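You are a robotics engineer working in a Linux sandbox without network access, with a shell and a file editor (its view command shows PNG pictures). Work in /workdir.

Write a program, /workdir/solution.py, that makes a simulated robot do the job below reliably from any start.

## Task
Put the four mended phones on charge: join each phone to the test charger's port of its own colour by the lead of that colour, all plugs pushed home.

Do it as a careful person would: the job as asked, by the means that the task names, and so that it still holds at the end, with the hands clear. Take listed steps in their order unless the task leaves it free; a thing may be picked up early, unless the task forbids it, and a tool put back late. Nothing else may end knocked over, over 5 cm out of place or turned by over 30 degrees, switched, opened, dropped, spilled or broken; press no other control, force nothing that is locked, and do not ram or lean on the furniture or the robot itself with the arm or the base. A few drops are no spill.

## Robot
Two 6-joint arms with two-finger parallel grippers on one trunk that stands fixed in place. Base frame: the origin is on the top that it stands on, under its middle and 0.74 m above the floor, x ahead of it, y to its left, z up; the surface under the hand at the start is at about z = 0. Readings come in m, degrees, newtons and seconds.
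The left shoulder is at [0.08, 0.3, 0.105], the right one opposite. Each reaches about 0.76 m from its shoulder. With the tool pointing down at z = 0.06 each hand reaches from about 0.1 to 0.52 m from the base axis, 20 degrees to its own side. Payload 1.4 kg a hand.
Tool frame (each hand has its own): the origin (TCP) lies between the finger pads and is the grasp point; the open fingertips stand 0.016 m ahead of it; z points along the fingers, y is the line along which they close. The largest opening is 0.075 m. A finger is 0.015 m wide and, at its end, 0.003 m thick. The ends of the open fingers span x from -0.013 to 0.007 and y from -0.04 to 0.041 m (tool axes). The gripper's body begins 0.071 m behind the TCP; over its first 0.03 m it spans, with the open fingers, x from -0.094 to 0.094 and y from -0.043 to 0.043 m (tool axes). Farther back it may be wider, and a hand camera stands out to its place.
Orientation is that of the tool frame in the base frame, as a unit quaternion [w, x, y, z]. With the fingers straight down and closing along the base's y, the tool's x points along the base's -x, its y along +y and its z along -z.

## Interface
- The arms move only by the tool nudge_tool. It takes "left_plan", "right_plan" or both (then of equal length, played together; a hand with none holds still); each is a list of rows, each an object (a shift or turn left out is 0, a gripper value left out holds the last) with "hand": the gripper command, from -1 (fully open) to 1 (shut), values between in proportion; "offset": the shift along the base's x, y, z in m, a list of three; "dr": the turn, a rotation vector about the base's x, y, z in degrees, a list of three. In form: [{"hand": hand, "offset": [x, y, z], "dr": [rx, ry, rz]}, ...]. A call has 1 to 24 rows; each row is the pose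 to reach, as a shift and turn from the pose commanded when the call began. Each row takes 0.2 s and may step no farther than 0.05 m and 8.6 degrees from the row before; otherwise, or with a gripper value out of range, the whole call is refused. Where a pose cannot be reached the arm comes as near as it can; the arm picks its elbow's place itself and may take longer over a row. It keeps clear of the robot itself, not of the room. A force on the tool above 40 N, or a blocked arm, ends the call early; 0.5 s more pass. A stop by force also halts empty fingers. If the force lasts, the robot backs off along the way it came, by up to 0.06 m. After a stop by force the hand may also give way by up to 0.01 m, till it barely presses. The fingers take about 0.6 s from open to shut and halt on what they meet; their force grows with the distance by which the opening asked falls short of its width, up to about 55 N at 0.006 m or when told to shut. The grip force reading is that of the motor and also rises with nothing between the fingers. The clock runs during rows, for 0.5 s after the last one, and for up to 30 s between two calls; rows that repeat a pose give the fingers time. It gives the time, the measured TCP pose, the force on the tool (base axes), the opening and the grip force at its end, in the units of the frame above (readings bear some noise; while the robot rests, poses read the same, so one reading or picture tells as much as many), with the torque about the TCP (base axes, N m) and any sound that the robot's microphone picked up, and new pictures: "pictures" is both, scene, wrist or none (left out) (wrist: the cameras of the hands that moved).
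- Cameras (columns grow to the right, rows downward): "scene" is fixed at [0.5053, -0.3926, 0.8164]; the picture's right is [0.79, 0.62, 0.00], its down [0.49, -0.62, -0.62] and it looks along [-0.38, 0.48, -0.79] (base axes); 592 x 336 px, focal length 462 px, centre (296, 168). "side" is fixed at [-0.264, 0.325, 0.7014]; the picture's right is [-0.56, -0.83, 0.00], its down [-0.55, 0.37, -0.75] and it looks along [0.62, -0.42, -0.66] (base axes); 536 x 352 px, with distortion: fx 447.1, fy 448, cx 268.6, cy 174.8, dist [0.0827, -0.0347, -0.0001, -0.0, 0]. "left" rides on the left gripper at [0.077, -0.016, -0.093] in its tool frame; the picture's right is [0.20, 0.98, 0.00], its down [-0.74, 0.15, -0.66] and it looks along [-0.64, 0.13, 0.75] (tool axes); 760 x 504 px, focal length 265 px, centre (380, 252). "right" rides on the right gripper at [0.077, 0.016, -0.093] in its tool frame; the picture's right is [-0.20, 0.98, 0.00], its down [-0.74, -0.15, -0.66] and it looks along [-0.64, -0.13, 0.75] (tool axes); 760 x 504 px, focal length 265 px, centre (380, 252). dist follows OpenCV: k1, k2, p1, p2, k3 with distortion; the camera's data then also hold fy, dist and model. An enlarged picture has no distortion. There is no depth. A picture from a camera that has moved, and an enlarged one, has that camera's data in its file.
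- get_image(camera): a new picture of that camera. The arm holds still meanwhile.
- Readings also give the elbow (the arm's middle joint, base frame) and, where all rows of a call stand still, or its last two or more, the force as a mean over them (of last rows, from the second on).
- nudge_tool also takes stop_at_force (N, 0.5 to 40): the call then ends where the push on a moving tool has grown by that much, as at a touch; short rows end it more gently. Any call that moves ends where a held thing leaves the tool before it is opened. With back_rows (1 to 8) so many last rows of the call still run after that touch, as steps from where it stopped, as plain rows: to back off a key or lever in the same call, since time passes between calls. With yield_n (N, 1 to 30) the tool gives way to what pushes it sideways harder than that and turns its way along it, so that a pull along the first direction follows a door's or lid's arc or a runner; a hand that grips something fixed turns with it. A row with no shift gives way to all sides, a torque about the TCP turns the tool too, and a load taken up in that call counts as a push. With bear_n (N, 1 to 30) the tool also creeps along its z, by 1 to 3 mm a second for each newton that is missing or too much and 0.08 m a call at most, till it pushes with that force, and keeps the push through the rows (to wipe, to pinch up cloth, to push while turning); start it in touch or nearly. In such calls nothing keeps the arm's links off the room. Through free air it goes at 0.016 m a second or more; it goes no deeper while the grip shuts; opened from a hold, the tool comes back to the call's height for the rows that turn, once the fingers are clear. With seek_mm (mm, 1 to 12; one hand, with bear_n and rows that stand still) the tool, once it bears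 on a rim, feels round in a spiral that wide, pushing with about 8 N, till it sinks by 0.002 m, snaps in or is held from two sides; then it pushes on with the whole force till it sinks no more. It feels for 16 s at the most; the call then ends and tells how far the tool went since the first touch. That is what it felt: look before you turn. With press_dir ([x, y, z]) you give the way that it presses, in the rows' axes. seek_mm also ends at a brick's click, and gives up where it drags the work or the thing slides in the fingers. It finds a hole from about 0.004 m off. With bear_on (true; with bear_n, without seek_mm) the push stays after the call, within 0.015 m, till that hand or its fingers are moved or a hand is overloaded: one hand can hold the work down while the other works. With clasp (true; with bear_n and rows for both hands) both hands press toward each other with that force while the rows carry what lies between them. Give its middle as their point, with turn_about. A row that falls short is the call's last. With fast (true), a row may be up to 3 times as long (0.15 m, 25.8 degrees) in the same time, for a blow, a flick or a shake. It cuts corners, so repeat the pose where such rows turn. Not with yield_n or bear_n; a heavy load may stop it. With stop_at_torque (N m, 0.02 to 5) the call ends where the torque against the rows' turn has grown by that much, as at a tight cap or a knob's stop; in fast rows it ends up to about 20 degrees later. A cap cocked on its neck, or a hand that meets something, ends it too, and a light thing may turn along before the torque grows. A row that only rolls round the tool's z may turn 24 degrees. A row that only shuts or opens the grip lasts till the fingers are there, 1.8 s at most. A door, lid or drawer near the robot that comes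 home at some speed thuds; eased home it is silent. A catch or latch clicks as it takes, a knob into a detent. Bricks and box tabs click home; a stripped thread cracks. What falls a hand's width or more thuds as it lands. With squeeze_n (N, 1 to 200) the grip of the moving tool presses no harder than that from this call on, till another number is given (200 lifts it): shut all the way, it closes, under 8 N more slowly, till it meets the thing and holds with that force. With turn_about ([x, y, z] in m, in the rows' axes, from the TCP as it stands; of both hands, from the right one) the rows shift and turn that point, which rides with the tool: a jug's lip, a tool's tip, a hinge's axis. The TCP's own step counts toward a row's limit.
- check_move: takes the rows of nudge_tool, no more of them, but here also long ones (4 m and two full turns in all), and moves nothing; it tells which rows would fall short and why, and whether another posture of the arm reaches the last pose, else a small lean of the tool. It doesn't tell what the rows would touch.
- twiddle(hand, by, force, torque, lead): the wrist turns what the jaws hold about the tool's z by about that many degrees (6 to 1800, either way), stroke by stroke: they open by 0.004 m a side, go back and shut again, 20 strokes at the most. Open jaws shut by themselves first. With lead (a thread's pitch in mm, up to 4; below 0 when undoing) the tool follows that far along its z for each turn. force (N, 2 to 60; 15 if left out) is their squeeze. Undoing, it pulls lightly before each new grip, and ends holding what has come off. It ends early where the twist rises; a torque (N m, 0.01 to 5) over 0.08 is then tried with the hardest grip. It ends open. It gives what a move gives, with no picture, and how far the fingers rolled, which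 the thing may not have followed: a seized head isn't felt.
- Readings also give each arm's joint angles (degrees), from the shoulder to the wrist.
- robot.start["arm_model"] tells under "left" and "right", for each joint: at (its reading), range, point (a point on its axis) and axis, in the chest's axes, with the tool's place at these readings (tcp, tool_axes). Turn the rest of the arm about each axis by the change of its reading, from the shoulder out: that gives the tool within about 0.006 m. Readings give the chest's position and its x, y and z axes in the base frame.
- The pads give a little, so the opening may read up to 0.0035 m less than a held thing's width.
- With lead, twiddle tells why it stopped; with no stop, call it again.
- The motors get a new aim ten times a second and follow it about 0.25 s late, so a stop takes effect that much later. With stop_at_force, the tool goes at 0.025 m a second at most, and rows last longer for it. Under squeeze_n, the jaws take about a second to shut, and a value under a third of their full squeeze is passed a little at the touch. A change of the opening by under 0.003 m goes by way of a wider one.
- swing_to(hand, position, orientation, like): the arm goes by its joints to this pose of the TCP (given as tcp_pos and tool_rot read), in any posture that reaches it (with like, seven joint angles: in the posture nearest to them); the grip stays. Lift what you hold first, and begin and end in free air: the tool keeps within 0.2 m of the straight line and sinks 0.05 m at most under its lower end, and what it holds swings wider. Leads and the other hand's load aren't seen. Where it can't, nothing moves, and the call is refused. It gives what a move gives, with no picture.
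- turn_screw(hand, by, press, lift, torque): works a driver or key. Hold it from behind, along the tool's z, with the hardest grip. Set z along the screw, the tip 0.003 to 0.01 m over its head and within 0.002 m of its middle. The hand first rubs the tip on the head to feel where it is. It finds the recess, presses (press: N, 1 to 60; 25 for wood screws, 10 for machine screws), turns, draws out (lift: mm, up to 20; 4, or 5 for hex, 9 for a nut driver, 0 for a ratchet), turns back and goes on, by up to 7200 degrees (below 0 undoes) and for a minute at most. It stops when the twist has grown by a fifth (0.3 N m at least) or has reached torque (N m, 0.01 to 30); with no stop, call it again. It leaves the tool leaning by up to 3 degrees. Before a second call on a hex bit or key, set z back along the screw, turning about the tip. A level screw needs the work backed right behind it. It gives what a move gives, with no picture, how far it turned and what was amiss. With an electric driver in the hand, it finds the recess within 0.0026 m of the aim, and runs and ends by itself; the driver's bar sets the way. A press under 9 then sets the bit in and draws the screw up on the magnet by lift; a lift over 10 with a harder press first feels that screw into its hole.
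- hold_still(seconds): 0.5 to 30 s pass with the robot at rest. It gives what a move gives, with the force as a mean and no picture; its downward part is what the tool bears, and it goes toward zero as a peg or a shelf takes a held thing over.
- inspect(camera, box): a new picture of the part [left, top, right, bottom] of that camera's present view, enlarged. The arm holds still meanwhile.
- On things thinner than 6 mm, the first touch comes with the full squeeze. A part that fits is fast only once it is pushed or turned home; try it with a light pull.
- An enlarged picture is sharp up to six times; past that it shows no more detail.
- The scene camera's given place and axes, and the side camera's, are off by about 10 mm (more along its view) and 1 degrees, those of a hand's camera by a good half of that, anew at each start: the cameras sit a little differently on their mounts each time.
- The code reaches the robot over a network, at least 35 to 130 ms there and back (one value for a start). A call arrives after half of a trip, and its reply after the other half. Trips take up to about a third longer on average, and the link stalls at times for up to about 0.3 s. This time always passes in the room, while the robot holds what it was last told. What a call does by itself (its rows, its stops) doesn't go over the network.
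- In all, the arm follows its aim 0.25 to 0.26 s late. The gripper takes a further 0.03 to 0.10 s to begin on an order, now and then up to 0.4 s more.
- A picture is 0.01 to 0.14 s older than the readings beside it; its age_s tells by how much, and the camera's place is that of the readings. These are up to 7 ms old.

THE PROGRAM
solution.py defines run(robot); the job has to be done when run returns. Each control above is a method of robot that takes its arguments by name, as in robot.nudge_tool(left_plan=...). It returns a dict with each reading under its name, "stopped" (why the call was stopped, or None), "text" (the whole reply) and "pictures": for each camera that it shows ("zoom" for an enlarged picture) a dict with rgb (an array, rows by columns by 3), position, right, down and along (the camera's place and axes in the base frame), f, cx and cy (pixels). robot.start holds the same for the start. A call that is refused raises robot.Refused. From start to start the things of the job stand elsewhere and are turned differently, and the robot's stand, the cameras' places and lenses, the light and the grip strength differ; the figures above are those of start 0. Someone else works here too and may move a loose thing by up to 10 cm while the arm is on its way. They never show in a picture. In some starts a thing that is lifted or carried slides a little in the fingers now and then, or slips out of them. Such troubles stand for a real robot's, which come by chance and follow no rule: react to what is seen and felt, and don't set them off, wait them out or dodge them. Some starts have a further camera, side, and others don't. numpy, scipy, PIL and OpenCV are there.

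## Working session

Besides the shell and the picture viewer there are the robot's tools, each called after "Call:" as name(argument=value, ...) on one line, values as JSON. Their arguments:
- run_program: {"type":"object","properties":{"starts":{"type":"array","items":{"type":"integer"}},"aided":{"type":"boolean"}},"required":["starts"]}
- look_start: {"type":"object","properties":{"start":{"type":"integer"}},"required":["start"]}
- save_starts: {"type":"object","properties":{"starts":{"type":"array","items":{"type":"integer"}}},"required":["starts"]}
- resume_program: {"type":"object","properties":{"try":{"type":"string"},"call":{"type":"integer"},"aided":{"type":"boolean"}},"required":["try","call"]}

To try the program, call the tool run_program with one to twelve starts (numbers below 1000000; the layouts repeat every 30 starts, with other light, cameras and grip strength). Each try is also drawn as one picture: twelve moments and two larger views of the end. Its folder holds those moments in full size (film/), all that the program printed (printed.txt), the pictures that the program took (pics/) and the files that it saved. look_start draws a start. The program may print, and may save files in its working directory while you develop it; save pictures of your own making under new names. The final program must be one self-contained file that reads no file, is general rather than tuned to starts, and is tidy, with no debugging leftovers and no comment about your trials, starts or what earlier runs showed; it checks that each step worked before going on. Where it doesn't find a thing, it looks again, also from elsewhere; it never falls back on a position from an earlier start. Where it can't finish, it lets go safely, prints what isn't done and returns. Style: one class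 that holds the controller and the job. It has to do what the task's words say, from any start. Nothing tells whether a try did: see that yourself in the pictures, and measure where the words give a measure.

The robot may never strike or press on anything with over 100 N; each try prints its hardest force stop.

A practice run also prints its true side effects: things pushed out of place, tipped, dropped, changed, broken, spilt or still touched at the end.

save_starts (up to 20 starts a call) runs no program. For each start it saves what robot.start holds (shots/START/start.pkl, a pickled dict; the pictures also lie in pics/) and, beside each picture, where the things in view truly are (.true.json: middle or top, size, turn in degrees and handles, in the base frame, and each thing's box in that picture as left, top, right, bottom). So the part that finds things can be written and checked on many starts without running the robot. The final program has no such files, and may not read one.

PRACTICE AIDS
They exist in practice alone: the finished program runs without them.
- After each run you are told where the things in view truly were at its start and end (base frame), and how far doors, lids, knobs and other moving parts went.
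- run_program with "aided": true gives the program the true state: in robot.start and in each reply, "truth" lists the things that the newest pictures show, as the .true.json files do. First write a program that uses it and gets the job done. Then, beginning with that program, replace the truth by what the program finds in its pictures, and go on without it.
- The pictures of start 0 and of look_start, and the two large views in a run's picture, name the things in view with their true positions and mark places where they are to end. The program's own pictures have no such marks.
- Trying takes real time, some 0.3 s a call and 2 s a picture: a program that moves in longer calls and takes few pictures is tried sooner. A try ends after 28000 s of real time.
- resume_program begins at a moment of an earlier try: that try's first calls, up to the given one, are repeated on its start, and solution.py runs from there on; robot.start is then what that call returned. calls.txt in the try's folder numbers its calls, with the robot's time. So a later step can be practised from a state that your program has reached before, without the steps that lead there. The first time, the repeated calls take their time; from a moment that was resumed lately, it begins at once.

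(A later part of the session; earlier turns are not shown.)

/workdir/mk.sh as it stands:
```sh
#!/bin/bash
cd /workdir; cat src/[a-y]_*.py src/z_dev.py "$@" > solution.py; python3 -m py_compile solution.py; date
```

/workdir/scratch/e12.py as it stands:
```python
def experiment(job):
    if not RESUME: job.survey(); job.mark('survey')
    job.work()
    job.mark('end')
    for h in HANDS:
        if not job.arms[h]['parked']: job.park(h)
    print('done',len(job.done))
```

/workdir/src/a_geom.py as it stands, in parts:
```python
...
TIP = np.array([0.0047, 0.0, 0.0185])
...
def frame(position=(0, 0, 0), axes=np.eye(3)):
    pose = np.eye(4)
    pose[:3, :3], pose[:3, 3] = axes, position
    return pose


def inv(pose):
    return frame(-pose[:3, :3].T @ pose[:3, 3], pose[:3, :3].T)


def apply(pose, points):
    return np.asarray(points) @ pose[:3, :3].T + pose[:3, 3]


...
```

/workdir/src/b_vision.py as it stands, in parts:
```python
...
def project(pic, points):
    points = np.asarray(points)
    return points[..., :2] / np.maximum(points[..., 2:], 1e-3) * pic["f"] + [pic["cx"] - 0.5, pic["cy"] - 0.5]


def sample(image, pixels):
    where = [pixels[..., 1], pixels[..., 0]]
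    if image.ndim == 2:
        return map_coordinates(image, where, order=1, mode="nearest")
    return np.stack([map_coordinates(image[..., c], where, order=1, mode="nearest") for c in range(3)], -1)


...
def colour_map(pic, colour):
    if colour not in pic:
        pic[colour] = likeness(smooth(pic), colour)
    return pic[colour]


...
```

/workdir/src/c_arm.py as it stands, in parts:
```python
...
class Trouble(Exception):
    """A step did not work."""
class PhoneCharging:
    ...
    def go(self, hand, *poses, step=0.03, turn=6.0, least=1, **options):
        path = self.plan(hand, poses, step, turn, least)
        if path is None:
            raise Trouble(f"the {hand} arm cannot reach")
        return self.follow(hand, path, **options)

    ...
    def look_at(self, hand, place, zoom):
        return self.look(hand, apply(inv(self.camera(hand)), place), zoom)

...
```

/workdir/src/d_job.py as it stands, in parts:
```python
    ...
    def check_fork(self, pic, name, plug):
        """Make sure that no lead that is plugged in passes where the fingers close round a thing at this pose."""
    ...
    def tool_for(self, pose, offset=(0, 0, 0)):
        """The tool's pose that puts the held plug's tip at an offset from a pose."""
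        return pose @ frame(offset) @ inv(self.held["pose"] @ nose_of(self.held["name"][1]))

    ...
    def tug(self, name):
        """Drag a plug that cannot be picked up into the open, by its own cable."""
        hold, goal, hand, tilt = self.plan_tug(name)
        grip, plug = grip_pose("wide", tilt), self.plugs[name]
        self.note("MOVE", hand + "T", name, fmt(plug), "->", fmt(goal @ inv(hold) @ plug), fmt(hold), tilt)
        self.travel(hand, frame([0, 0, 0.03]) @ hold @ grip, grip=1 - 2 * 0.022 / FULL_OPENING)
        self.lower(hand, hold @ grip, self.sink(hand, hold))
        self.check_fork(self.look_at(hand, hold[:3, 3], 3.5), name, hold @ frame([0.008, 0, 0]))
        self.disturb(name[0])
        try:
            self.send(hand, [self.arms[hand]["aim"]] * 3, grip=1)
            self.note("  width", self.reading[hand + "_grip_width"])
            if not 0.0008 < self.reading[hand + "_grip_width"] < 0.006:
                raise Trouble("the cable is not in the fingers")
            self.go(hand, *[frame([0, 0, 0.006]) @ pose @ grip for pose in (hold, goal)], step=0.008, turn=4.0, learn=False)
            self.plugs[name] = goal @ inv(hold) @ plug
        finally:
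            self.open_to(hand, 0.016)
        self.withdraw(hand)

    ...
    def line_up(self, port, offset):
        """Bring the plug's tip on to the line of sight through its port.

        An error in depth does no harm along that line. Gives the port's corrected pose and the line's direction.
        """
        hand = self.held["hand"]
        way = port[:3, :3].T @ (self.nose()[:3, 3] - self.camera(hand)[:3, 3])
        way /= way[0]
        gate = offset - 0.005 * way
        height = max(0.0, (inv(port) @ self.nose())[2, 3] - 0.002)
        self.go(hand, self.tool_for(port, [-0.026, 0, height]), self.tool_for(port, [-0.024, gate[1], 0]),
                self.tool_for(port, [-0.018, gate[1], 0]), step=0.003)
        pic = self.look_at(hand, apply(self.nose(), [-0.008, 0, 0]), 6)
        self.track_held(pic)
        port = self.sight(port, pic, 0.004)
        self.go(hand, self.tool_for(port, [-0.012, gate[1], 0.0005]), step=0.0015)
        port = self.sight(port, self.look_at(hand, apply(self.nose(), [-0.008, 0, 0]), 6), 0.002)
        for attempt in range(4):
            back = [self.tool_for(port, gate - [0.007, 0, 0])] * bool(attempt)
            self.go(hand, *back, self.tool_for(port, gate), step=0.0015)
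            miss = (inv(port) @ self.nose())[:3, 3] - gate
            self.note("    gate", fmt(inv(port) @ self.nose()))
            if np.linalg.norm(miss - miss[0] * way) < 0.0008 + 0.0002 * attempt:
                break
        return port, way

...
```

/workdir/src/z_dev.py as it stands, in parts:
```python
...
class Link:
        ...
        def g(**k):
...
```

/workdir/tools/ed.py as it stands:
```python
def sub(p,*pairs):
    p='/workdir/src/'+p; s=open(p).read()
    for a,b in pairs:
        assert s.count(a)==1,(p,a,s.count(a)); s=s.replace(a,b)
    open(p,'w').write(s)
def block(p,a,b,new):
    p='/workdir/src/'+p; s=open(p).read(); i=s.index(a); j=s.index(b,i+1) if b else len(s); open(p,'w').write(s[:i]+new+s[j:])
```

View /workdir/scratch/a.png

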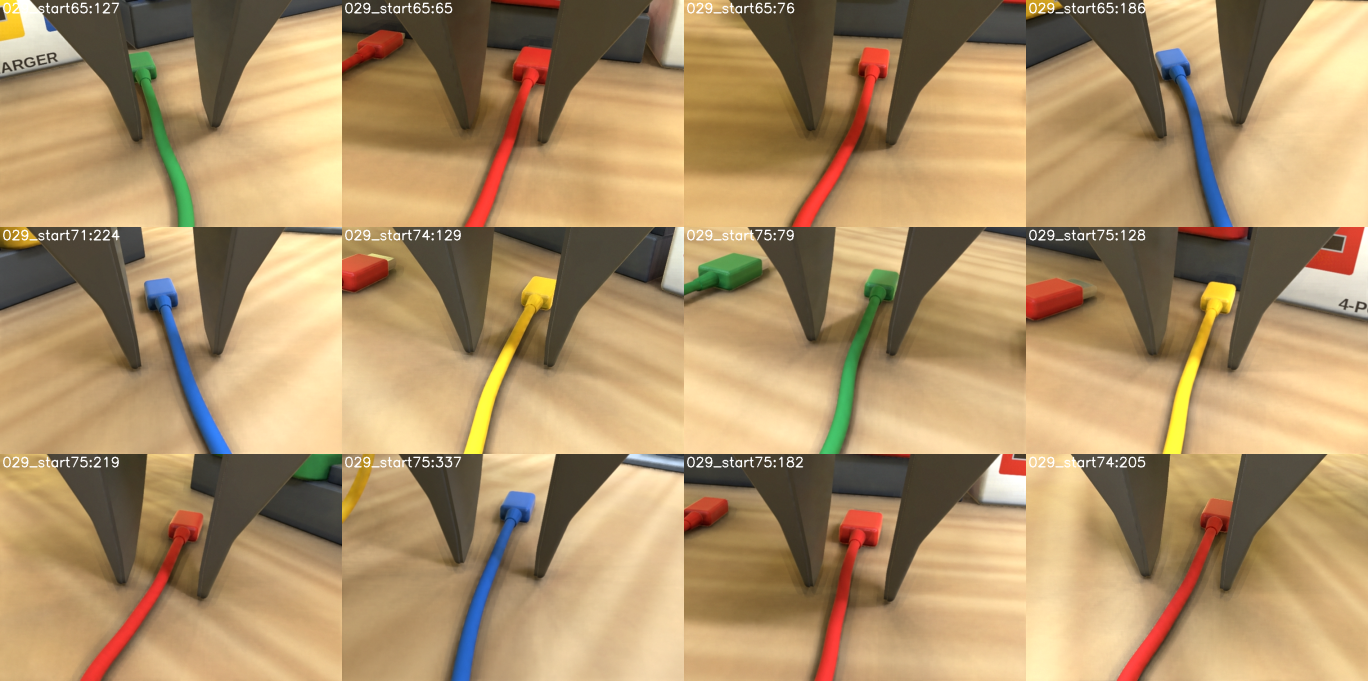

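```bash
cd /workdir && cat > scratch/ed1.py <<'EOF'
exec(open('/workdir/tools/ed.py').read())
sub('d_job.py',
("""        self.check_fork(self.look_at(hand, hold[:3, 3], 3.5), name, hold @ frame([0.008, 0, 0]))
""","""        pic = self.look_at(hand, hold[:3, 3], 3.5)
        self.check_fork(pic, name, hold @ frame([0.008, 0, 0]))
        across = apply(inv(self.arms[hand]["mount"]), TIP + np.linspace([0, -0.009, -0.002], [0, 0.009, -0.002], 19))
        if sample(colour_map(pic, name[0]), project(pic, across)).max() < 0.5:
            raise Trouble("the cable is not between the fingers")
"""),
("""            if not 0.0008 < self.reading[hand + "_grip_width"] < 0.006:
                raise Trouble("the cable is not in the fingers")
""","""            if self.reading[hand + "_grip_width"] > 0.004:
                raise Trouble("the fingers hold more than the cable")
"""))
EOF
python3 scratch/ed1.py; cat > scratch/q.py <<'EOF'
import re,glob,sys,numpy as np
V=lambda l:[np.array([float(x) for x in g.split()]) for g in re.findall(r'\[([^\]|\']*)\]',l.split(']',1)[1])]
for f in sorted(glob.glob(f'runs/{sys.argv[1]}_start*/log.txt')):
    cur={}; k=0
    for l in open(f):
        w=l.split()
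        if len(w)<2: continue
        if w[1]=='MOVE': k=0; cur={}
        if w[1]=='port' and V(l): cur['port']=V(l)[0]
        if w[1]=='down': cur['down']=V(l)[0]
        if w[1]=='sight': cur.setdefault('s',[]).append((w[2].strip('(,'),V(l) and V(l)[0][1:].round(1).tolist()))
        if w[1]=='held': cur['held']=' '.join(re.findall(r'float64\(([\d.]+)\)',l))
        if w[1] in('touch','rest'): cur[w[1]]=V(l)[0]; cur['n'+w[1]]=w[0].strip('[]').split('|')[1]
        if w[1]=='press': cur.setdefault('p',[]).append(V(l)[0].round(1).tolist())
        if w[1]=='TRY':
            if 'False' in l or k: print(f.split('/')[1][-2:],cur['ntouch'],w[2][0],w[3][2]+w[4][1],k,'IN' if 'True' in l else '--','port',cur['port'].round(1),'held',cur.get('held'),cur['s'],'touch',cur['touch'].round(1),'press',cur['p'][0],'rest',cur['rest'].round(1))
            k+=1; cur['s']=[]; cur['p']=[]
EOF
python3 scratch/q.py 029
```

```text
65 234 l yw 0 -- port [ 3.4  0.2 -1.5] held 0.17 0.1 [('21', [0.0, 1.3]), ('13', [-0.2, 0.2])] touch [-0.5 -3.2  0.3] press [4.1, -0.5, 2.2] rest [-0.8 -2.6  1.1]
65 246 l yw 1 IN port [ 3.4  0.2 -1.5] held 0.2 0.0 [('26', [-0.3, 0.2]), ('12', [0.5, -0.0])] touch [-0.5  0.2  1.4] press [12.1, 1.4, 2.7] rest [ 8.  -0.6  2.3]
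65 280 r yn 0 -- port [ 5.6 -2.1 -3.2] held 0.28 1.3 [('14', [1.4, 0.6]), ('17', [0.3, 0.4])] touch [-1.6  0.  -2.4] press [2.9, -0.6, -1.7] rest [-1.5 -0.6 -3.7]
65 291 r yn 1 IN port [ 5.6 -2.1 -3.2] held 0.19 0.1 [('14', [-0.5, -0.4]), ('12', [-0.1, 0.2])] touch [-0.6 -0.   1.8] press [8.8, -0.6, 3.2] rest [ 5.2 -0.1  2.1]
65 317 r rw 0 -- port [ 3.3  1.1 -0.8] held 0.3 0.6 [('17', [-0.0, -0.0]), ('18', [-0.5, 0.1])] touch [-1.5  2.6  4.9] press [3.4, 0.7, 6.4] rest [-1.8  1.6  5.9]
65 331 r rw 1 IN port [ 3.3  1.1 -0.8] held 0.2 0.0 [('28', [0.8, 0.6]), ('12', [-0.4, -0.2])] touch [-0.8  1.   1.5] press [11.5, -1.3, 2.3] rest [ 7.2 -0.3  2.1]
71 317 r rw 0 -- port [ 3.7  1.  -0.7] held 0.35 0.3 [('None', []), ('7', [-0.5, -0.2])] touch [-1.4  2.1  0.1] press [3.9, -0.8, 1.0] rest [-1.5  2.2  0.1]
71 331 r rw 1 IN port [ 3.7  1.  -0.7] held 0.31 0.6 [('28', [-0.1, 0.4]), ('None', [])] touch [-1.  -1.5  1.5] press [12.3, -2.6, 2.9] rest [ 7.8 -0.2  2.4]
74 315 l bw 0 -- port [ 2.4  1.  -0.1] held 0.23 0.4 [('28', [-0.8, 0.5]), ('16', [0.2, 0.3])] touch [-0.3 -2.8  2.9] press [4.2, -1.1, 3.7] rest [-0.1 -2.2  2.8]
74 329 l bw 1 IN port [ 2.4  1.  -0.1] held 0.16 0.1 [('31', [-0.1, 0.4]), ('31', [0.1, 0.4])] touch [0.3 0.3 0.7] press [12.5, 1.0, 1.6] rest [8.5 0.2 0.7]
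75 312 r bw 0 -- port [ 3.  -0.3 -2. ] held 0.19 0.7 [('35', [0.0, 1.1]), ('20', [-0.2, -0.7])] touch [-0.3  0.8 -1.8] press [4.8, -3.3, -1.3] rest [-0.4 -0.2 -2. ]
75 326 r bw 1 IN port [ 3.  -0.3 -2. ] held 0.31 0.6 [('29', [-0.2, 0.7]), ('None', [])] touch [ 0.1 -0.5  1.2] press [12.6, -3.4, 2.1] rest [ 8.6 -0.3  1.7]
```

```bash
cd /workdir && cat > scratch/q2.py <<'EOF'
import re,glob,sys,numpy as np
V=lambda l:[np.array([float(x) for x in g.split()]) for g in re.findall(r'\[([^\]|\']*)\]',l.split(']',1)[1])]
R=[]
for f in sorted(glob.glob(f'runs/{sys.argv[1]}_start*/log.txt')):
    cur={}; k=0
    for l in open(f):
        w=l.split()
        if len(w)<2: continue
        if w[1]=='MOVE': k=0; cur={}
        if w[1]=='gate': cur['gate']=V(l)[0]; cur['ng']=cur.get('ng',0)+1
        if w[1] in('touch','rest'): cur[w[1]]=V(l)[0]
        if w[1]=='TRY':
            s=1 if w[2]=='left' else -1
            if k==0: R.append((w[2][0],w[3][2]+w[4][1],'True' in l,cur['touch']*[1,s,1],cur['gate']*[1,s,1],cur['ng']))
            k+=1; cur['ng']=0
import cv2
img=np.full((700,1400,3),255,np.uint8)
for j,kind in enumerate('wn'):
    o=np.array([350+700*j,450])
    for g in range(-5,7):
        cv2.line(img,(o[0]+g*60,0),(o[0]+g*60,700),(220,)*3 if g else (0,0,0)); cv2.line(img,(700*j,o[1]-g*60),(700*j+690,o[1]-g*60),(220,)*3 if g else (0,0,0))
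    for h,n,ok,t,g,ng in R:
        if n[1]==kind:
            p=(o+np.array([t[1],-t[2]])*60).astype(int)
            cv2.putText(img,h+n[0],tuple(p-[8,-4]),0,0.45,(0,140,0) if ok else (0,0,255),1 if ok else 2)
cv2.imwrite('scratch/a.png',img)
print(len(R),np.mean([r[2] for r in R]))
for key in sorted({r[:2] for r in R}):
    S=[r for r in R if r[:2]==key]; print(key,len(S),round(np.mean([r[2] for r in S]),2),'touch',np.mean([r[3] for r in S],0).round(1),np.std([r[3] for r in S],0).round(1),'gate',np.mean([r[4] for r in S],0).round(1),np.std([r[4] for r in S],0).round(1),round(np.mean([r[5] for r in S]),1))
EOF
python3 scratch/q2.py '02[2-9]'
```

```text
307 0.8501628664495114
('l', 'bn') 9 0.78 touch [-0.2 -0.3  0.2] [1.6 0.9 1. ] gate [-5.6 -0.2  3.9] [0.8 0.4 0.9] 2.0
('l', 'bw') 5 0.6 touch [ 1.4 -1.4  0.8] [1.7 1.1 1.2] gate [-4.6 -0.5  3.6] [0.7 0.3 0.7] 2.8
('l', 'gn') 39 0.79 touch [-0.6 -0.3  0.3] [0.8 0.9 1.7] gate [-5.1 -0.5  3.6] [0.6 0.6 0.8] 2.2
('l', 'gw') 40 1.0 touch [ 0.6 -0.5  0.9] [1.1 0.6 0.7] gate [-5.3 -0.3  3.5] [0.6 0.6 0.8] 2.1
('l', 'rn') 36 1.0 touch [-0.8 -0.6  1.3] [0.8 0.6 0.6] gate [-4.9 -0.4  3.7] [0.5 0.5 0.8] 2.3
('l', 'rw') 30 0.77 touch [ 0.7 -0.8  0.4] [1.4 1.  1.2] gate [-5.1 -0.4  3.4] [0.7 0.6 0.8] 2.1
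('l', 'yn') 2 1.0 touch [ 0.6 -0.1  0.5] [0.4 1.  0.6] gate [-6.3  0.1  4.9] [0.3 0.1 0.6] 1.0
('l', 'yw') 30 0.77 touch [ 0.2 -1.2  1. ] [1.3 1.  1.2] gate [-5.1 -0.4  3.6] [0.6 0.5 0.8] 2.2
('r', 'bn') 30 0.97 touch [ 0.5 -0.4 -0.1] [0.8 0.8 1. ] gate [-5.1 -0.4  3.6] [0.7 0.5 0.9] 2.0
('r', 'bw') 34 0.88 touch [ 1.3 -0.6  0.4] [1.3 0.7 1.2] gate [-5.1 -0.3  3.5] [0.6 0.4 0.8] 2.3
('r', 'gw') 1 1.0 touch [ 3.1 -0.6  0.3] [0. 0. 0.] gate [-5.8  0.3  3.9] [0. 0. 0.] 1.0
('r', 'rw') 7 0.29 touch [-1.7  1.2  0.5] [1.1 4.9 2. ] gate [-7.1  2.2  2.9] [3.1 3.7 2.6] 3.0
('r', 'yn') 34 0.79 touch [-1.7 -0.6  0.7] [0.9 0.7 2.4] gate [-5.2 -0.4  3.6] [0.5 0.5 0.7] 2.9
('r', 'yw') 10 0.7 touch [-0.9 -1.3  0.6] [0.7 0.8 1.7] gate [-5.3 -0.1  3.4] [0.5 0.9 1.2] 1.7
```

View /workdir/scratch/a.png

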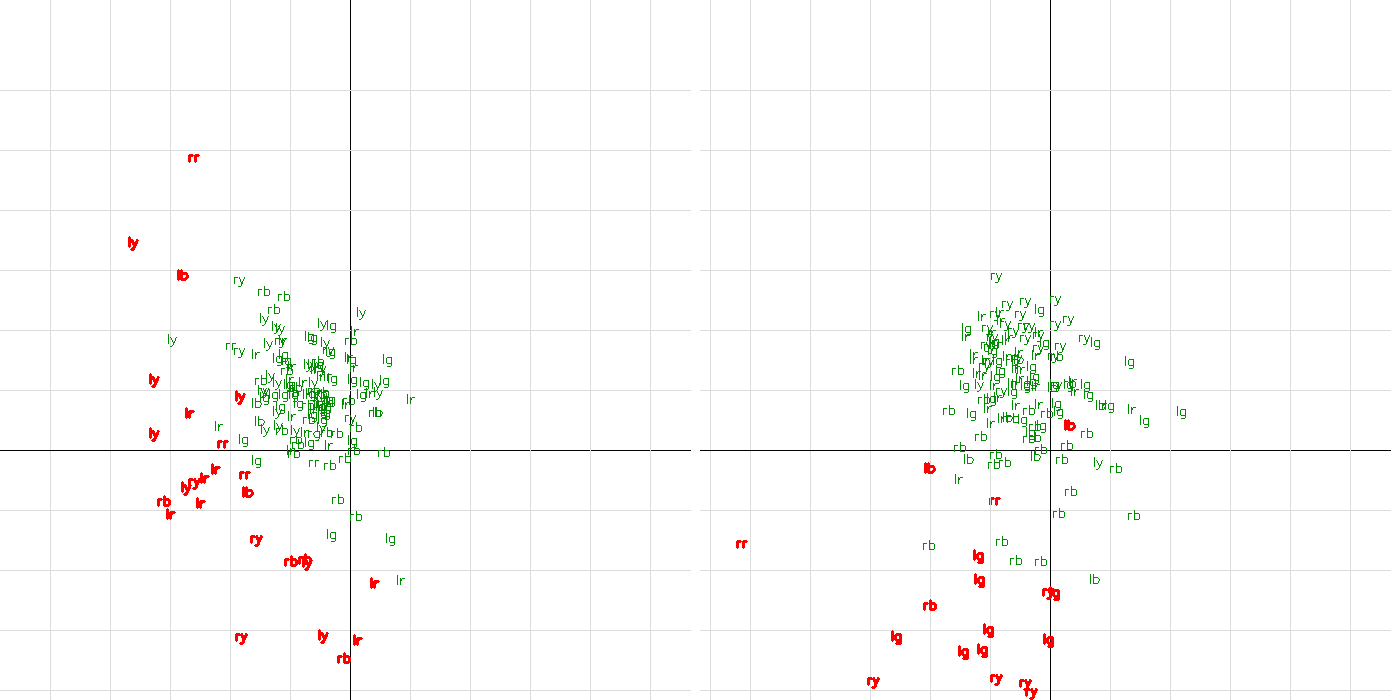

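```bash
cd /workdir && cat > scratch/ed1.py <<'EOF'
exec(open('/workdir/tools/ed.py').read())
sub('d_job.py',
("""            back = [self.tool_for(port, gate - [0.007, 0, 0])] * bool(attempt)
            self.go(hand, *back, self.tool_for(port, gate), step=0.0015)
""","""            self.go(hand, self.tool_for(port, gate - 0.007 * way), self.tool_for(port, gate), step=0.0015)
"""))
EOF
python3 scratch/ed1.py; ./mk.sh scratch/e12.py
```

```text
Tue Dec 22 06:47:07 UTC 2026
```

Call:
run_program(starts=[79,77,87,62,70,86,60,82,84,88,89,64])

```text
start 79: the program ran to its end; ended at 272 s after 138 calls; force stops 0; side effects: none; picture: runs/030_start79/film.png
truly, at the start (base frame, m): green lead middle [0.212, -0.027, 0.002]; wide green plug middle [0.282, 0.036, 0.004], turned -71.0 degrees; narrow green plug middle [0.306, -0.032, 0.004], turned -71.0 degrees; red lead middle [0.195, 0.29, 0.002]; wide red plug middle [0.252, 0.214, 0.004], turned -120.0 degrees; narrow red plug middle [0.288, 0.276, 0.004], turned -120.0 degrees; blue lead middle [0.19, -0.123, 0.002]; wide blue plug middle [0.273, -0.077, 0.004], turned -83.0 degrees; narrow blue plug middle [0.281, -0.148, 0.004], turned -83.0 degrees; yellow lead middle [0.26, 0.114, 0.002]; wide yellow plug middle [0.354, 0.11, 0.004], turned -70.0 degrees; narrow yellow plug middle [0.329, 0.178, 0.004], turned -70.0 degrees; green phone middle [0.459, 0.275, 0.031], turned -90.0 degrees; large camera middle [0.365, -0.309, 0.016], turned -86.0 degrees; logic board middle [0.365, -0.365, 0.015], turned -86.0 degrees; red phone middle [0.459, 0.187, 0.031], turned -90.0 degrees
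truly, at the end (base frame, m): green lead middle [0.212, -0.027, 0.002]; wide green plug middle [0.282, 0.036, 0.004], turned -71.0 degrees; narrow green plug middle [0.306, -0.032, 0.004], turned -71.0 degrees; red lead middle [0.126, 0.26, 0.003]; wide red plug middle [0.191, 0.204, 0.005], turned -94.0 degrees; narrow red plug middle [0.227, 0.271, 0.004], turned -103.0 degrees; blue lead middle [0.19, -0.123, 0.002]; wide blue plug middle [0.273, -0.077, 0.004], turned -83.0 degrees; narrow blue plug middle [0.281, -0.148, 0.004], turned -83.0 degrees; yellow lead middle [0.105, 0.133, 0.002]; wide yellow plug middle [0.195, 0.091, 0.004], turned -96.0 degrees; narrow yellow plug middle [0.19, 0.168, 0.004], turned -91.0 degrees; large camera middle [0.365, -0.309, 0.016], turned -86.0 degrees; logic board middle [0.365, -0.365, 0.015], turned -86.0 degrees; green phone middle [0.459, 0.275, 0.031], turned -90.0 degrees; small camera middle [0.289, -0.309, 0.016], turned -90.0 degrees
done 0

start 77: the program ran to its end; ended at 638 s after 301 calls; force stops 0; side effects: none; picture: runs/030_start77/film.png
truly, at the start (base frame, m): green lead middle [0.226, 0.071, 0.002]; wide green plug middle [0.32, 0.063, 0.004], turned -117.0 degrees; narrow green plug middle [0.287, -0.001, 0.004], turned -117.0 degrees; red lead middle [0.202, 0.29, 0.004]; wide red plug middle [0.293, 0.267, 0.005], turned -80.0 degrees; narrow red plug middle [0.282, 0.339, 0.004], turned -82.0 degrees; blue lead middle [0.248, -0.123, 0.002]; wide blue plug middle [0.316, -0.057, 0.004], turned -68.0 degrees; narrow blue plug middle [0.342, -0.124, 0.004], turned -68.0 degrees; yellow lead middle [0.228, 0.238, 0.002]; wide yellow plug middle [0.279, 0.158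, 0.004], turned -125.0 degrees; narrow yellow plug middle [0.32, 0.217, 0.004], turned -125.0 degrees; green phone middle [0.459, 0.325, 0.031], turned -90.0 degrees; logic board middle [0.365, -0.315, 0.015], turned -86.0 degrees; large camera middle [0.365, -0.259, 0.016], turned -86.0 degrees; red phone middle [0.459, 0.237, 0.031], turned -90.0 degrees
truly, at the end (base frame, m): green lead middle [0.31, 0.229, 0.024]; wide green plug middle [0.373, 0.128, 0.031], turned -90.0 degrees; narrow green plug middle [0.373, 0.325, 0.031], turned -90.0 degrees; red lead middle [0.115, 0.214, 0.003]; wide red plug middle [0.213, 0.173, 0.005], turned -90.0 degrees; narrow red plug middle [0.186, 0.281, 0.004], turned -75.0 degrees; blue lead middle [0.288, 0.019, 0.017]; wide blue plug middle [0.373, 0.056, 0.031], turned -90.0 degrees; narrow blue plug middle [0.373, -0.017, 0.031], turned -90.0 degrees; yellow lead middle [0.241, 0.118, 0.011]; wide yellow plug middle [0.373, 0.092, 0.031], turned -90.0 degrees; narrow yellow plug middle [0.198, 0.238, 0.004], turned -3.0 degrees; logic board middle [0.365, -0.315, 0.015], turned -86.0 degrees; large camera middle [0.365, -0.259, 0.016], turned -86.0 degrees; earpiece middle [0.365, -0.371, 0.015], turned -89.0 degrees; green phone middle [0.46, 0.325, 0.031], turned -90.0 degrees
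done 5

start 87: the program ran to its end; ended at 724 s after 340 calls; force stops 0; side effects: none; picture: runs/030_start87/film.png
truly, at the start (base frame, m): green lead middle [0.251, -0.093, 0.004]; wide green plug middle [0.328, -0.03, 0.004], turned -68.0 degrees; narrow green plug middle [0.34, -0.108, 0.004], turned -75.0 degrees; red lead middle [0.246, 0.115, 0.004]; wide red plug middle [0.332, 0.078, 0.004], turned -90.0 degrees; narrow red plug middle [0.332, 0.15, 0.004], turned -90.0 degrees; blue lead middle [0.293, -0.147, 0.002]; wide blue plug middle [0.386, -0.168, 0.004], turned -125.0 degrees; narrow blue plug middle [0.343, -0.227, 0.004], turned -124.0 degrees; yellow lead middle [0.265, 0.064, 0.002]; wide yellow plug middle [0.357, 0.043, 0.004], turned -80.0 degrees; narrow yellow plug middle [0.345, 0.114, 0.004], turned -80.0 degrees; large camera middle [0.415, -0.359, 0.016], turned -86.0 degrees; small camera middle [0.339, -0.359, 0.016], turned -90.0 degrees; green phone middle [0.509, 0.225, 0.031], turned -90.0 degrees; logic board middle [0.415, -0.415, 0.015], turned -86.0 degrees
truly, at the end (base frame, m): green lead middle [0.36, 0.128, 0.024]; wide green plug middle [0.423, 0.028, 0.031], turned -90.0 degrees; narrow green plug middle [0.423, 0.225, 0.031], turned -90.0 degrees; red lead middle [0.337, 0.099, 0.022]; wide red plug middle [0.423, 0.064, 0.031], turned -90.0 degrees; narrow red plug middle [0.423, 0.137, 0.031], turned -90.0 degrees; blue lead middle [0.338, -0.083, 0.016]; wide blue plug middle [0.423, -0.044, 0.031], turned -90.0 degrees; narrow blue plug middle [0.423, -0.117, 0.031], turned -90.0 degrees; yellow lead middle [0.358, -0.11, 0.026]; wide yellow plug middle [0.423, -0.008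, 0.031], turned -90.0 degrees; narrow yellow plug middle [0.423, -0.204, 0.031], turned -90.0 degrees; small camera middle [0.339, -0.359, 0.016], turned -90.0 degrees; large camera middle [0.415, -0.359, 0.016], turned -86.0 degrees; selfie camera middle [0.349, -0.415, 0.015], turned -85.0 degrees; logic board middle [0.415, -0.415, 0.015], turned -86.0 degrees
done 8

start 62: the program ran to its end; ended at 784 s after 387 calls; force stops 0; side effects: none; picture: runs/030_start62/film.png
truly, at the start (base frame, m): green lead middle [0.324, -0.101, 0.007]; wide green plug middle [0.394, -0.041, 0.004], turned -71.0 degrees; narrow green plug middle [0.417, -0.109, 0.004], turned -71.0 degrees; red lead middle [0.286, 0.2, 0.004]; wide red plug middle [0.377, 0.184, 0.005], turned -77.0 degrees; narrow red plug middle [0.363, 0.256, 0.004], turned -76.0 degrees; blue lead middle [0.231, -0.11, 0.002]; wide blue plug middle [0.311, -0.06, 0.004], turned -81.0 degrees; narrow blue plug middle [0.323, -0.131, 0.004], turned -81.0 degrees; yellow lead middle [0.265, 0.12, 0.004]; wide yellow plug middle [0.322, 0.041, 0.004], turned -124.0 degrees; narrow yellow plug middle [0.355, 0.106, 0.004], turned -120.0 degrees; large camera middle [0.415, -0.359, 0.016], turned -86.0 degrees; small camera middle [0.339, -0.359, 0.016], turned -90.0 degrees; green phone middle [0.509, 0.225, 0.031], turned -90.0 degrees; logic board middle [0.415, -0.415, 0.015], turned -86.0 degrees
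truly, at the end (base frame, m): green lead middle [0.36, 0.132, 0.023]; wide green plug middle [0.423, 0.028, 0.031], turned -90.0 degrees; narrow green plug middle [0.423, 0.225, 0.031], turned -90.0 degrees; red lead middle [0.338, 0.103, 0.017]; wide red plug middle [0.423, 0.064, 0.031], turned -90.0 degrees; narrow red plug middle [0.423, 0.137, 0.031], turned -90.0 degrees; blue lead middle [0.338, -0.083, 0.016]; wide blue plug middle [0.423, -0.044, 0.031], turned -90.0 degrees; narrow blue plug middle [0.423, -0.117, 0.031], turned -90.0 degrees; yellow lead middle [0.357, -0.11, 0.026]; wide yellow plug middle [0.423, -0.008, 0.031], turned -89.0 degrees; narrow yellow plug middle [0.423, -0.205, 0.031], turned -90.0 degrees; small camera middle [0.339, -0.359, 0.016], turned -90.0 degrees; large camera middle [0.415, -0.359, 0.016], turned -86.0 degrees; selfie camera middle [0.349, -0.415, 0.015], turned -85.0 degrees; camera bezel middle [0.257, -0.359, 0.015], turned -90.0 degrees
done 8

start 70: the program ran to its end; ended at 865 s after 425 calls; force stops 0; side effects: none; picture: runs/030_start70/film.png
truly, at the start (base frame, m): green lead middle [0.257, -0.038, 0.004]; wide green plug middle [0.342, -0.051, 0.004], turned -124.0 degrees; narrow green plug middle [0.324, -0.108, 0.004], turned -116.0 degrees; red lead middle [0.23, 0.187, 0.002]; wide red plug middle [0.324, 0.182, 0.004], turned -70.0 degrees; narrow red plug middle [0.299, 0.249, 0.004], turned -70.0 degrees; blue lead middle [0.285, -0.163, 0.002]; wide blue plug middle [0.379, -0.159, 0.004], turned -110.0 degrees; narrow blue plug middle [0.355, -0.226, 0.004], turned -110.0 degrees; yellow lead middle [0.301, 0.03, 0.004]; wide yellow plug middle [0.386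, 0.0, 0.005], turned -87.0 degrees; narrow yellow plug middle [0.389, 0.07, 0.004], turned -86.0 degrees; large camera middle [0.415, -0.359, 0.016], turned -86.0 degrees; small camera middle [0.339, -0.359, 0.016], turned -90.0 degrees; green phone middle [0.509, 0.225, 0.031], turned -90.0 degrees; logic board middle [0.415, -0.415, 0.015], turned -86.0 degrees
truly, at the end (base frame, m): green lead middle [0.365, 0.14, 0.022]; wide green plug middle [0.423, 0.028, 0.031], turned -90.0 degrees; narrow green plug middle [0.423, 0.225, 0.031], turned -90.0 degrees; red lead middle [0.339, 0.102, 0.016]; wide red plug middle [0.423, 0.064, 0.031], turned -90.0 degrees; narrow red plug middle [0.423, 0.137, 0.031], turned -90.0 degrees; blue lead middle [0.337, -0.079, 0.022]; wide blue plug middle [0.423, -0.044, 0.031], turned -90.0 degrees; narrow blue plug middle [0.423, -0.117, 0.031], turned -90.0 degrees; yellow lead middle [0.361, -0.107, 0.023]; wide yellow plug middle [0.423, -0.008, 0.031], turned -90.0 degrees; narrow yellow plug middle [0.423, -0.205, 0.031], turned -90.0 degrees; large camera middle [0.415, -0.359, 0.016], turned -86.0 degrees; small camera middle [0.339, -0.359, 0.016], turned -90.0 degrees; logic board middle [0.415, -0.415, 0.015], turned -86.0 degrees; selfie camera middle [0.349, -0.415, 0.015], turned -85.0 degrees
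done 8

start 86: the program ran to its end; ended at 823 s after 400 calls; force stops 0; side effects: none; picture: runs/030_start86/film.png
truly, at the start (base frame, m): green lead middle [0.272, -0.011, 0.004]; wide green plug middle [0.366, -0.011, 0.005], turned -112.0 degrees; narrow green plug middle [0.338, -0.078, 0.004], turned -112.0 degrees; red lead middle [0.232, 0.235, 0.002]; wide red plug middle [0.318, 0.195, 0.004], turned -92.0 degrees; narrow red plug middle [0.32, 0.267, 0.004], turned -92.0 degrees; blue lead middle [0.178, -0.126, 0.002]; wide blue plug middle [0.273, -0.118, 0.004], turned -108.0 degrees; narrow blue plug middle [0.251, -0.187, 0.004], turned -108.0 degrees; yellow lead middle [0.277, 0.051, 0.003]; wide yellow plug middle [0.37, 0.064, 0.004], turned -61.0 degrees; narrow yellow plug middle [0.334, 0.125, 0.004], turned -60.0 degrees; large camera middle [0.415, -0.359, 0.016], turned -86.0 degrees; small camera middle [0.339, -0.359, 0.016], turned -90.0 degrees; green phone middle [0.509, 0.225, 0.031], turned -90.0 degrees; logic board middle [0.415, -0.415, 0.015], turned -86.0 degrees
truly, at the end (base frame, m): green lead middle [0.359, 0.13, 0.023]; wide green plug middle [0.423, 0.028, 0.031], turned -90.0 degrees; narrow green plug middle [0.423, 0.225, 0.031], turned -90.0 degrees; red lead middle [0.338, 0.101, 0.02]; wide red plug middle [0.423, 0.064, 0.031], turned -90.0 degrees; narrow red plug middle [0.423, 0.137, 0.031], turned -90.0 degrees; blue lead middle [0.339, -0.072, 0.017]; wide blue plug middle [0.423, -0.044, 0.031], turned -90.0 degrees; narrow blue plug middle [0.423, -0.117, 0.031], turned -90.0 degrees; yellow lead middle [0.359, -0.108, 0.023]; wide yellow plug middle [0.423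, -0.008, 0.03], turned -89.0 degrees; narrow yellow plug middle [0.423, -0.205, 0.031], turned -90.0 degrees; small camera middle [0.339, -0.359, 0.016], turned -90.0 degrees; large camera middle [0.415, -0.359, 0.016], turned -86.0 degrees; selfie camera middle [0.349, -0.415, 0.015], turned -85.0 degrees; logic board middle [0.415, -0.415, 0.015], turned -86.0 degrees
done 8

start 60: the program ran to its end; ended at 1181 s after 527 calls; force stops 0; side effects: none; picture: runs/030_start60/film.png
truly, at the start (base frame, m): green lead middle [0.271, -0.092, 0.002]; wide green plug middle [0.36, -0.061, 0.004], turned -93.0 degrees; narrow green plug middle [0.356, -0.133, 0.004], turned -93.0 degrees; red lead middle [0.219, 0.275, 0.002]; wide red plug middle [0.277, 0.201, 0.004], turned -119.0 degrees; narrow red plug middle [0.312, 0.264, 0.004], turned -119.0 degrees; blue lead middle [0.177, -0.024, 0.003]; wide blue plug middle [0.271, -0.019, 0.004], turned -110.0 degrees; narrow blue plug middle [0.248, -0.085, 0.004], turned -109.0 degrees; yellow lead middle [0.194, 0.145, 0.002]; wide yellow plug middle [0.252, 0.071, 0.004], turned -120.0 degrees; narrow yellow plug middle [0.287, 0.134, 0.004], turned -120.0 degrees; green phone middle [0.459, 0.275, 0.031], turned -90.0 degrees; large camera middle [0.365, -0.309, 0.016], turned -86.0 degrees; logic board middle [0.365, -0.365, 0.015], turned -86.0 degrees; red phone middle [0.459, 0.187, 0.031], turned -90.0 degrees
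truly, at the end (base frame, m): green lead middle [0.31, 0.179, 0.023]; wide green plug middle [0.373, 0.078, 0.031], turned -90.0 degrees; narrow green plug middle [0.373, 0.275, 0.031], turned -90.0 degrees; red lead middle [0.287, 0.151, 0.02]; wide red plug middle [0.373, 0.114, 0.031], turned -90.0 degrees; narrow red plug middle [0.373, 0.187, 0.031], turned -90.0 degrees; blue lead middle [0.288, -0.03, 0.018]; wide blue plug middle [0.373, 0.006, 0.031], turned -90.0 degrees; narrow blue plug middle [0.373, -0.067, 0.031], turned -90.0 degrees; yellow lead middle [0.316, -0.07, 0.018]; wide yellow plug middle [0.373, 0.042, 0.031], turned -90.0 degrees; narrow yellow plug middle [0.373, -0.155, 0.031], turned -90.0 degrees; large camera middle [0.365, -0.309, 0.016], turned -86.0 degrees; logic board middle [0.365, -0.365, 0.015], turned -86.0 degrees; small camera middle [0.289, -0.309, 0.016], turned -90.0 degrees; selfie camera middle [0.299, -0.365, 0.015], turned -85.0 degrees
done 8

start 82: the program ran to its end; ended at 632 s after 314 calls; force stops 0; side effects: none; picture: runs/030_start82/film.png
truly, at the start (base frame, m): green lead middle [0.288, -0.038, 0.002]; wide green plug middle [0.38, -0.031, 0.004], turned -108.0 degrees; narrow green plug middle [0.361, -0.099, 0.004], turned -109.0 degrees; red lead middle [0.303, 0.227, 0.002]; wide red plug middle [0.366, 0.156, 0.004], turned -115.0 degrees; narrow red plug middle [0.396, 0.221, 0.004], turned -116.0 degrees; blue lead middle [0.285, -0.222, 0.002]; wide blue plug middle [0.37, -0.181, 0.004], turned -87.0 degrees; narrow blue plug middle [0.374, -0.253, 0.004], turned -87.0 degrees; yellow lead middle [0.25, 0.055, 0.002]; wide yellow plug middle [0.336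, 0.042, 0.004], turned -73.0 degrees; narrow yellow plug middle [0.332, 0.109, 0.004], turned -73.0 degrees; large camera middle [0.415, -0.359, 0.016], turned -86.0 degrees; small camera middle [0.339, -0.359, 0.016], turned -90.0 degrees; green phone middle [0.509, 0.225, 0.031], turned -90.0 degrees; logic board middle [0.415, -0.415, 0.015], turned -86.0 degrees
truly, at the end (base frame, m): green lead middle [0.359, 0.129, 0.023]; wide green plug middle [0.423, 0.028, 0.031], turned -90.0 degrees; narrow green plug middle [0.423, 0.225, 0.031], turned -90.0 degrees; red lead middle [0.337, 0.101, 0.021]; wide red plug middle [0.423, 0.064, 0.031], turned -90.0 degrees; narrow red plug middle [0.423, 0.137, 0.031], turned -90.0 degrees; blue lead middle [0.338, -0.085, 0.016]; wide blue plug middle [0.423, -0.044, 0.031], turned -90.0 degrees; narrow blue plug middle [0.423, -0.117, 0.031], turned -90.0 degrees; yellow lead middle [0.357, -0.111, 0.026]; wide yellow plug middle [0.423, -0.008, 0.031], turned -90.0 degrees; narrow yellow plug middle [0.423, -0.205, 0.031], turned -90.0 degrees; small camera middle [0.339, -0.359, 0.016], turned -90.0 degrees; large camera middle [0.415, -0.359, 0.016], turned -86.0 degrees; selfie camera middle [0.349, -0.415, 0.015], turned -85.0 degrees; logic board middle [0.415, -0.415, 0.015], turned -86.0 degrees
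done 8

start 84: the program ran to its end; ended at 573 s after 284 calls; force stops 0; side effects: none; picture: runs/030_start84/film.png
truly, at the start (base frame, m): green lead middle [0.279, -0.06, 0.002]; wide green plug middle [0.366, -0.024, 0.004], turned -89.0 degrees; narrow green plug middle [0.366, -0.096, 0.004], turned -89.0 degrees; red lead middle [0.177, 0.157, 0.002]; wide red plug middle [0.267, 0.13, 0.004], turned -84.0 degrees; narrow red plug middle [0.259, 0.201, 0.004], turned -84.0 degrees; blue lead middle [0.316, -0.183, 0.002]; wide blue plug middle [0.41, -0.191, 0.004], turned -118.0 degrees; narrow blue plug middle [0.377, -0.255, 0.004], turned -118.0 degrees; yellow lead middle [0.302, 0.027, 0.002]; wide yellow plug middle [0.396, 0.021, 0.004], turned -71.0 degrees; narrow yellow plug middle [0.372, 0.089, 0.004], turned -71.0 degrees; large camera middle [0.415, -0.359, 0.016], turned -86.0 degrees; small camera middle [0.339, -0.359, 0.016], turned -90.0 degrees; green phone middle [0.509, 0.225, 0.031], turned -90.0 degrees; logic board middle [0.415, -0.415, 0.015], turned -86.0 degrees
truly, at the end (base frame, m): green lead middle [0.36, 0.128, 0.024]; wide green plug middle [0.423, 0.028, 0.031], turned -90.0 degrees; narrow green plug middle [0.423, 0.225, 0.031], turned -90.0 degrees; red lead middle [0.339, 0.091, 0.017]; wide red plug middle [0.423, 0.064, 0.031], turned -90.0 degrees; narrow red plug middle [0.423, 0.137, 0.031], turned -90.0 degrees; blue lead middle [0.338, -0.083, 0.016]; wide blue plug middle [0.423, -0.044, 0.031], turned -90.0 degrees; narrow blue plug middle [0.423, -0.117, 0.031], turned -90.0 degrees; yellow lead middle [0.358, -0.11, 0.026]; wide yellow plug middle [0.423, -0.008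, 0.031], turned -90.0 degrees; narrow yellow plug middle [0.423, -0.205, 0.031], turned -90.0 degrees; small camera middle [0.339, -0.359, 0.016], turned -90.0 degrees; large camera middle [0.415, -0.359, 0.016], turned -86.0 degrees; selfie camera middle [0.349, -0.415, 0.015], turned -85.0 degrees; logic board middle [0.415, -0.415, 0.015], turned -86.0 degrees
done 8

start 88: the program ran to its end; ended at 691 s after 336 calls; force stops 0; side effects: none; picture: runs/030_start88/film.png
truly, at the start (base frame, m): green lead middle [0.27, -0.07, 0.002]; wide green plug middle [0.357, -0.034, 0.004], turned -90.0 degrees; narrow green plug middle [0.356, -0.106, 0.004], turned -90.0 degrees; red lead middle [0.3, 0.25, 0.002]; wide red plug middle [0.391, 0.225, 0.004], turned -82.0 degrees; narrow red plug middle [0.382, 0.296, 0.004], turned -82.0 degrees; blue lead middle [0.294, -0.23, 0.002]; wide blue plug middle [0.375, -0.181, 0.004], turned -81.0 degrees; narrow blue plug middle [0.386, -0.252, 0.004], turned -81.0 degrees; yellow lead middle [0.325, 0.156, 0.002]; wide yellow plug middle [0.374, 0.076, 0.004], turned -126.0 degrees; narrow yellow plug middle [0.416, 0.134, 0.004], turned -126.0 degrees; large camera middle [0.415, -0.359, 0.016], turned -86.0 degrees; small camera middle [0.339, -0.359, 0.016], turned -90.0 degrees; green phone middle [0.509, 0.225, 0.031], turned -90.0 degrees; logic board middle [0.415, -0.415, 0.015], turned -86.0 degrees
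truly, at the end (base frame, m): green lead middle [0.36, 0.129, 0.024]; wide green plug middle [0.423, 0.028, 0.031], turned -90.0 degrees; narrow green plug middle [0.423, 0.225, 0.031], turned -90.0 degrees; red lead middle [0.339, 0.092, 0.017]; wide red plug middle [0.423, 0.064, 0.031], turned -90.0 degrees; narrow red plug middle [0.423, 0.137, 0.031], turned -90.0 degrees; blue lead middle [0.338, -0.084, 0.016]; wide blue plug middle [0.423, -0.044, 0.031], turned -90.0 degrees; narrow blue plug middle [0.423, -0.117, 0.031], turned -90.0 degrees; yellow lead middle [0.357, -0.11, 0.026]; wide yellow plug middle [0.423, -0.008, 0.031], turned -90.0 degrees; narrow yellow plug middle [0.423, -0.205, 0.031], turned -90.0 degrees; large camera middle [0.415, -0.359, 0.016], turned -86.0 degrees; small camera middle [0.339, -0.359, 0.016], turned -90.0 degrees; selfie camera middle [0.349, -0.415, 0.015], turned -85.0 degrees; logic board middle [0.415, -0.415, 0.015], turned -86.0 degrees
done 8

start 89: the program ran to its end; ended at 692 s after 333 calls; force stops 0; side effects: none; picture: runs/030_start89/film.png
truly, at the start (base frame, m): green lead middle [0.306, -0.051, 0.002]; wide green plug middle [0.393, -0.015, 0.004], turned -90.0 degrees; narrow green plug middle [0.392, -0.087, 0.004], turned -90.0 degrees; red lead middle [0.276, 0.223, 0.002]; wide red plug middle [0.366, 0.196, 0.004], turned -84.0 degrees; narrow red plug middle [0.358, 0.268, 0.004], turned -84.0 degrees; blue lead middle [0.24, -0.152, 0.002]; wide blue plug middle [0.33, -0.123, 0.004], turned -95.0 degrees; narrow blue plug middle [0.324, -0.195, 0.004], turned -95.0 degrees; yellow lead middle [0.223, 0.047, 0.002]; wide yellow plug middle [0.309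, 0.008, 0.004], turned -92.0 degrees; narrow yellow plug middle [0.311, 0.08, 0.004], turned -92.0 degrees; large camera middle [0.415, -0.359, 0.016], turned -86.0 degrees; small camera middle [0.339, -0.359, 0.016], turned -90.0 degrees; green phone middle [0.509, 0.225, 0.031], turned -90.0 degrees; logic board middle [0.415, -0.415, 0.015], turned -86.0 degrees
truly, at the end (base frame, m): green lead middle [0.359, 0.135, 0.027]; wide green plug middle [0.423, 0.028, 0.031], turned -90.0 degrees; narrow green plug middle [0.423, 0.225, 0.031], turned -90.0 degrees; red lead middle [0.339, 0.103, 0.016]; wide red plug middle [0.423, 0.064, 0.031], turned -90.0 degrees; narrow red plug middle [0.423, 0.137, 0.031], turned -90.0 degrees; blue lead middle [0.339, -0.072, 0.017]; wide blue plug middle [0.423, -0.044, 0.031], turned -90.0 degrees; narrow blue plug middle [0.423, -0.117, 0.031], turned -90.0 degrees; yellow lead middle [0.361, -0.109, 0.023]; wide yellow plug middle [0.423, -0.008, 0.031], turned -90.0 degrees; narrow yellow plug middle [0.423, -0.205, 0.031], turned -90.0 degrees; large camera middle [0.415, -0.359, 0.016], turned -86.0 degrees; small camera middle [0.339, -0.359, 0.016], turned -90.0 degrees; selfie camera middle [0.349, -0.415, 0.015], turned -85.0 degrees; logic board middle [0.415, -0.415, 0.015], turned -86.0 degrees
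done 8

start 64: the program ran to its end; ended at 745 s after 353 calls; force stops 0; side effects: none; picture: runs/030_start64/film.png
truly, at the start (base frame, m): green lead middle [0.281, 0.001, 0.002]; wide green plug middle [0.375, -0.003, 0.004], turned -115.0 degrees; narrow green plug middle [0.345, -0.068, 0.004], turned -115.0 degrees; red lead middle [0.218, 0.21, 0.004]; wide red plug middle [0.289, 0.149, 0.005], turned -107.0 degrees; narrow red plug middle [0.313, 0.218, 0.004], turned -107.0 degrees; blue lead middle [0.195, -0.178, 0.002]; wide blue plug middle [0.276, -0.127, 0.004], turned -81.0 degrees; narrow blue plug middle [0.287, -0.199, 0.004], turned -81.0 degrees; yellow lead middle [0.278, 0.145, 0.002]; wide yellow plug middle [0.346, 0.079, 0.004], turned -111.0 degrees; narrow yellow plug middle [0.372, 0.146, 0.004], turned -111.0 degrees; large camera middle [0.415, -0.359, 0.016], turned -86.0 degrees; small camera middle [0.339, -0.359, 0.016], turned -90.0 degrees; green phone middle [0.509, 0.225, 0.031], turned -90.0 degrees; logic board middle [0.415, -0.415, 0.015], turned -86.0 degrees
truly, at the end (base frame, m): green lead middle [0.36, 0.138, 0.024]; wide green plug middle [0.423, 0.028, 0.031], turned -90.0 degrees; narrow green plug middle [0.423, 0.225, 0.031], turned -90.0 degrees; red lead middle [0.339, 0.103, 0.016]; wide red plug middle [0.423, 0.064, 0.031], turned -90.0 degrees; narrow red plug middle [0.423, 0.137, 0.031], turned -90.0 degrees; blue lead middle [0.338, -0.076, 0.02]; wide blue plug middle [0.423, -0.044, 0.031], turned -90.0 degrees; narrow blue plug middle [0.423, -0.117, 0.031], turned -90.0 degrees; yellow lead middle [0.372, -0.105, 0.021]; wide yellow plug middle [0.423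, -0.008, 0.031], turned -90.0 degrees; narrow yellow plug middle [0.423, -0.205, 0.031], turned -90.0 degrees; large camera middle [0.415, -0.359, 0.016], turned -86.0 degrees; small camera middle [0.339, -0.359, 0.016], turned -90.0 degrees; logic board middle [0.415, -0.415, 0.015], turned -86.0 degrees; selfie camera middle [0.349, -0.415, 0.015], turned -85.0 degrees
done 8
```

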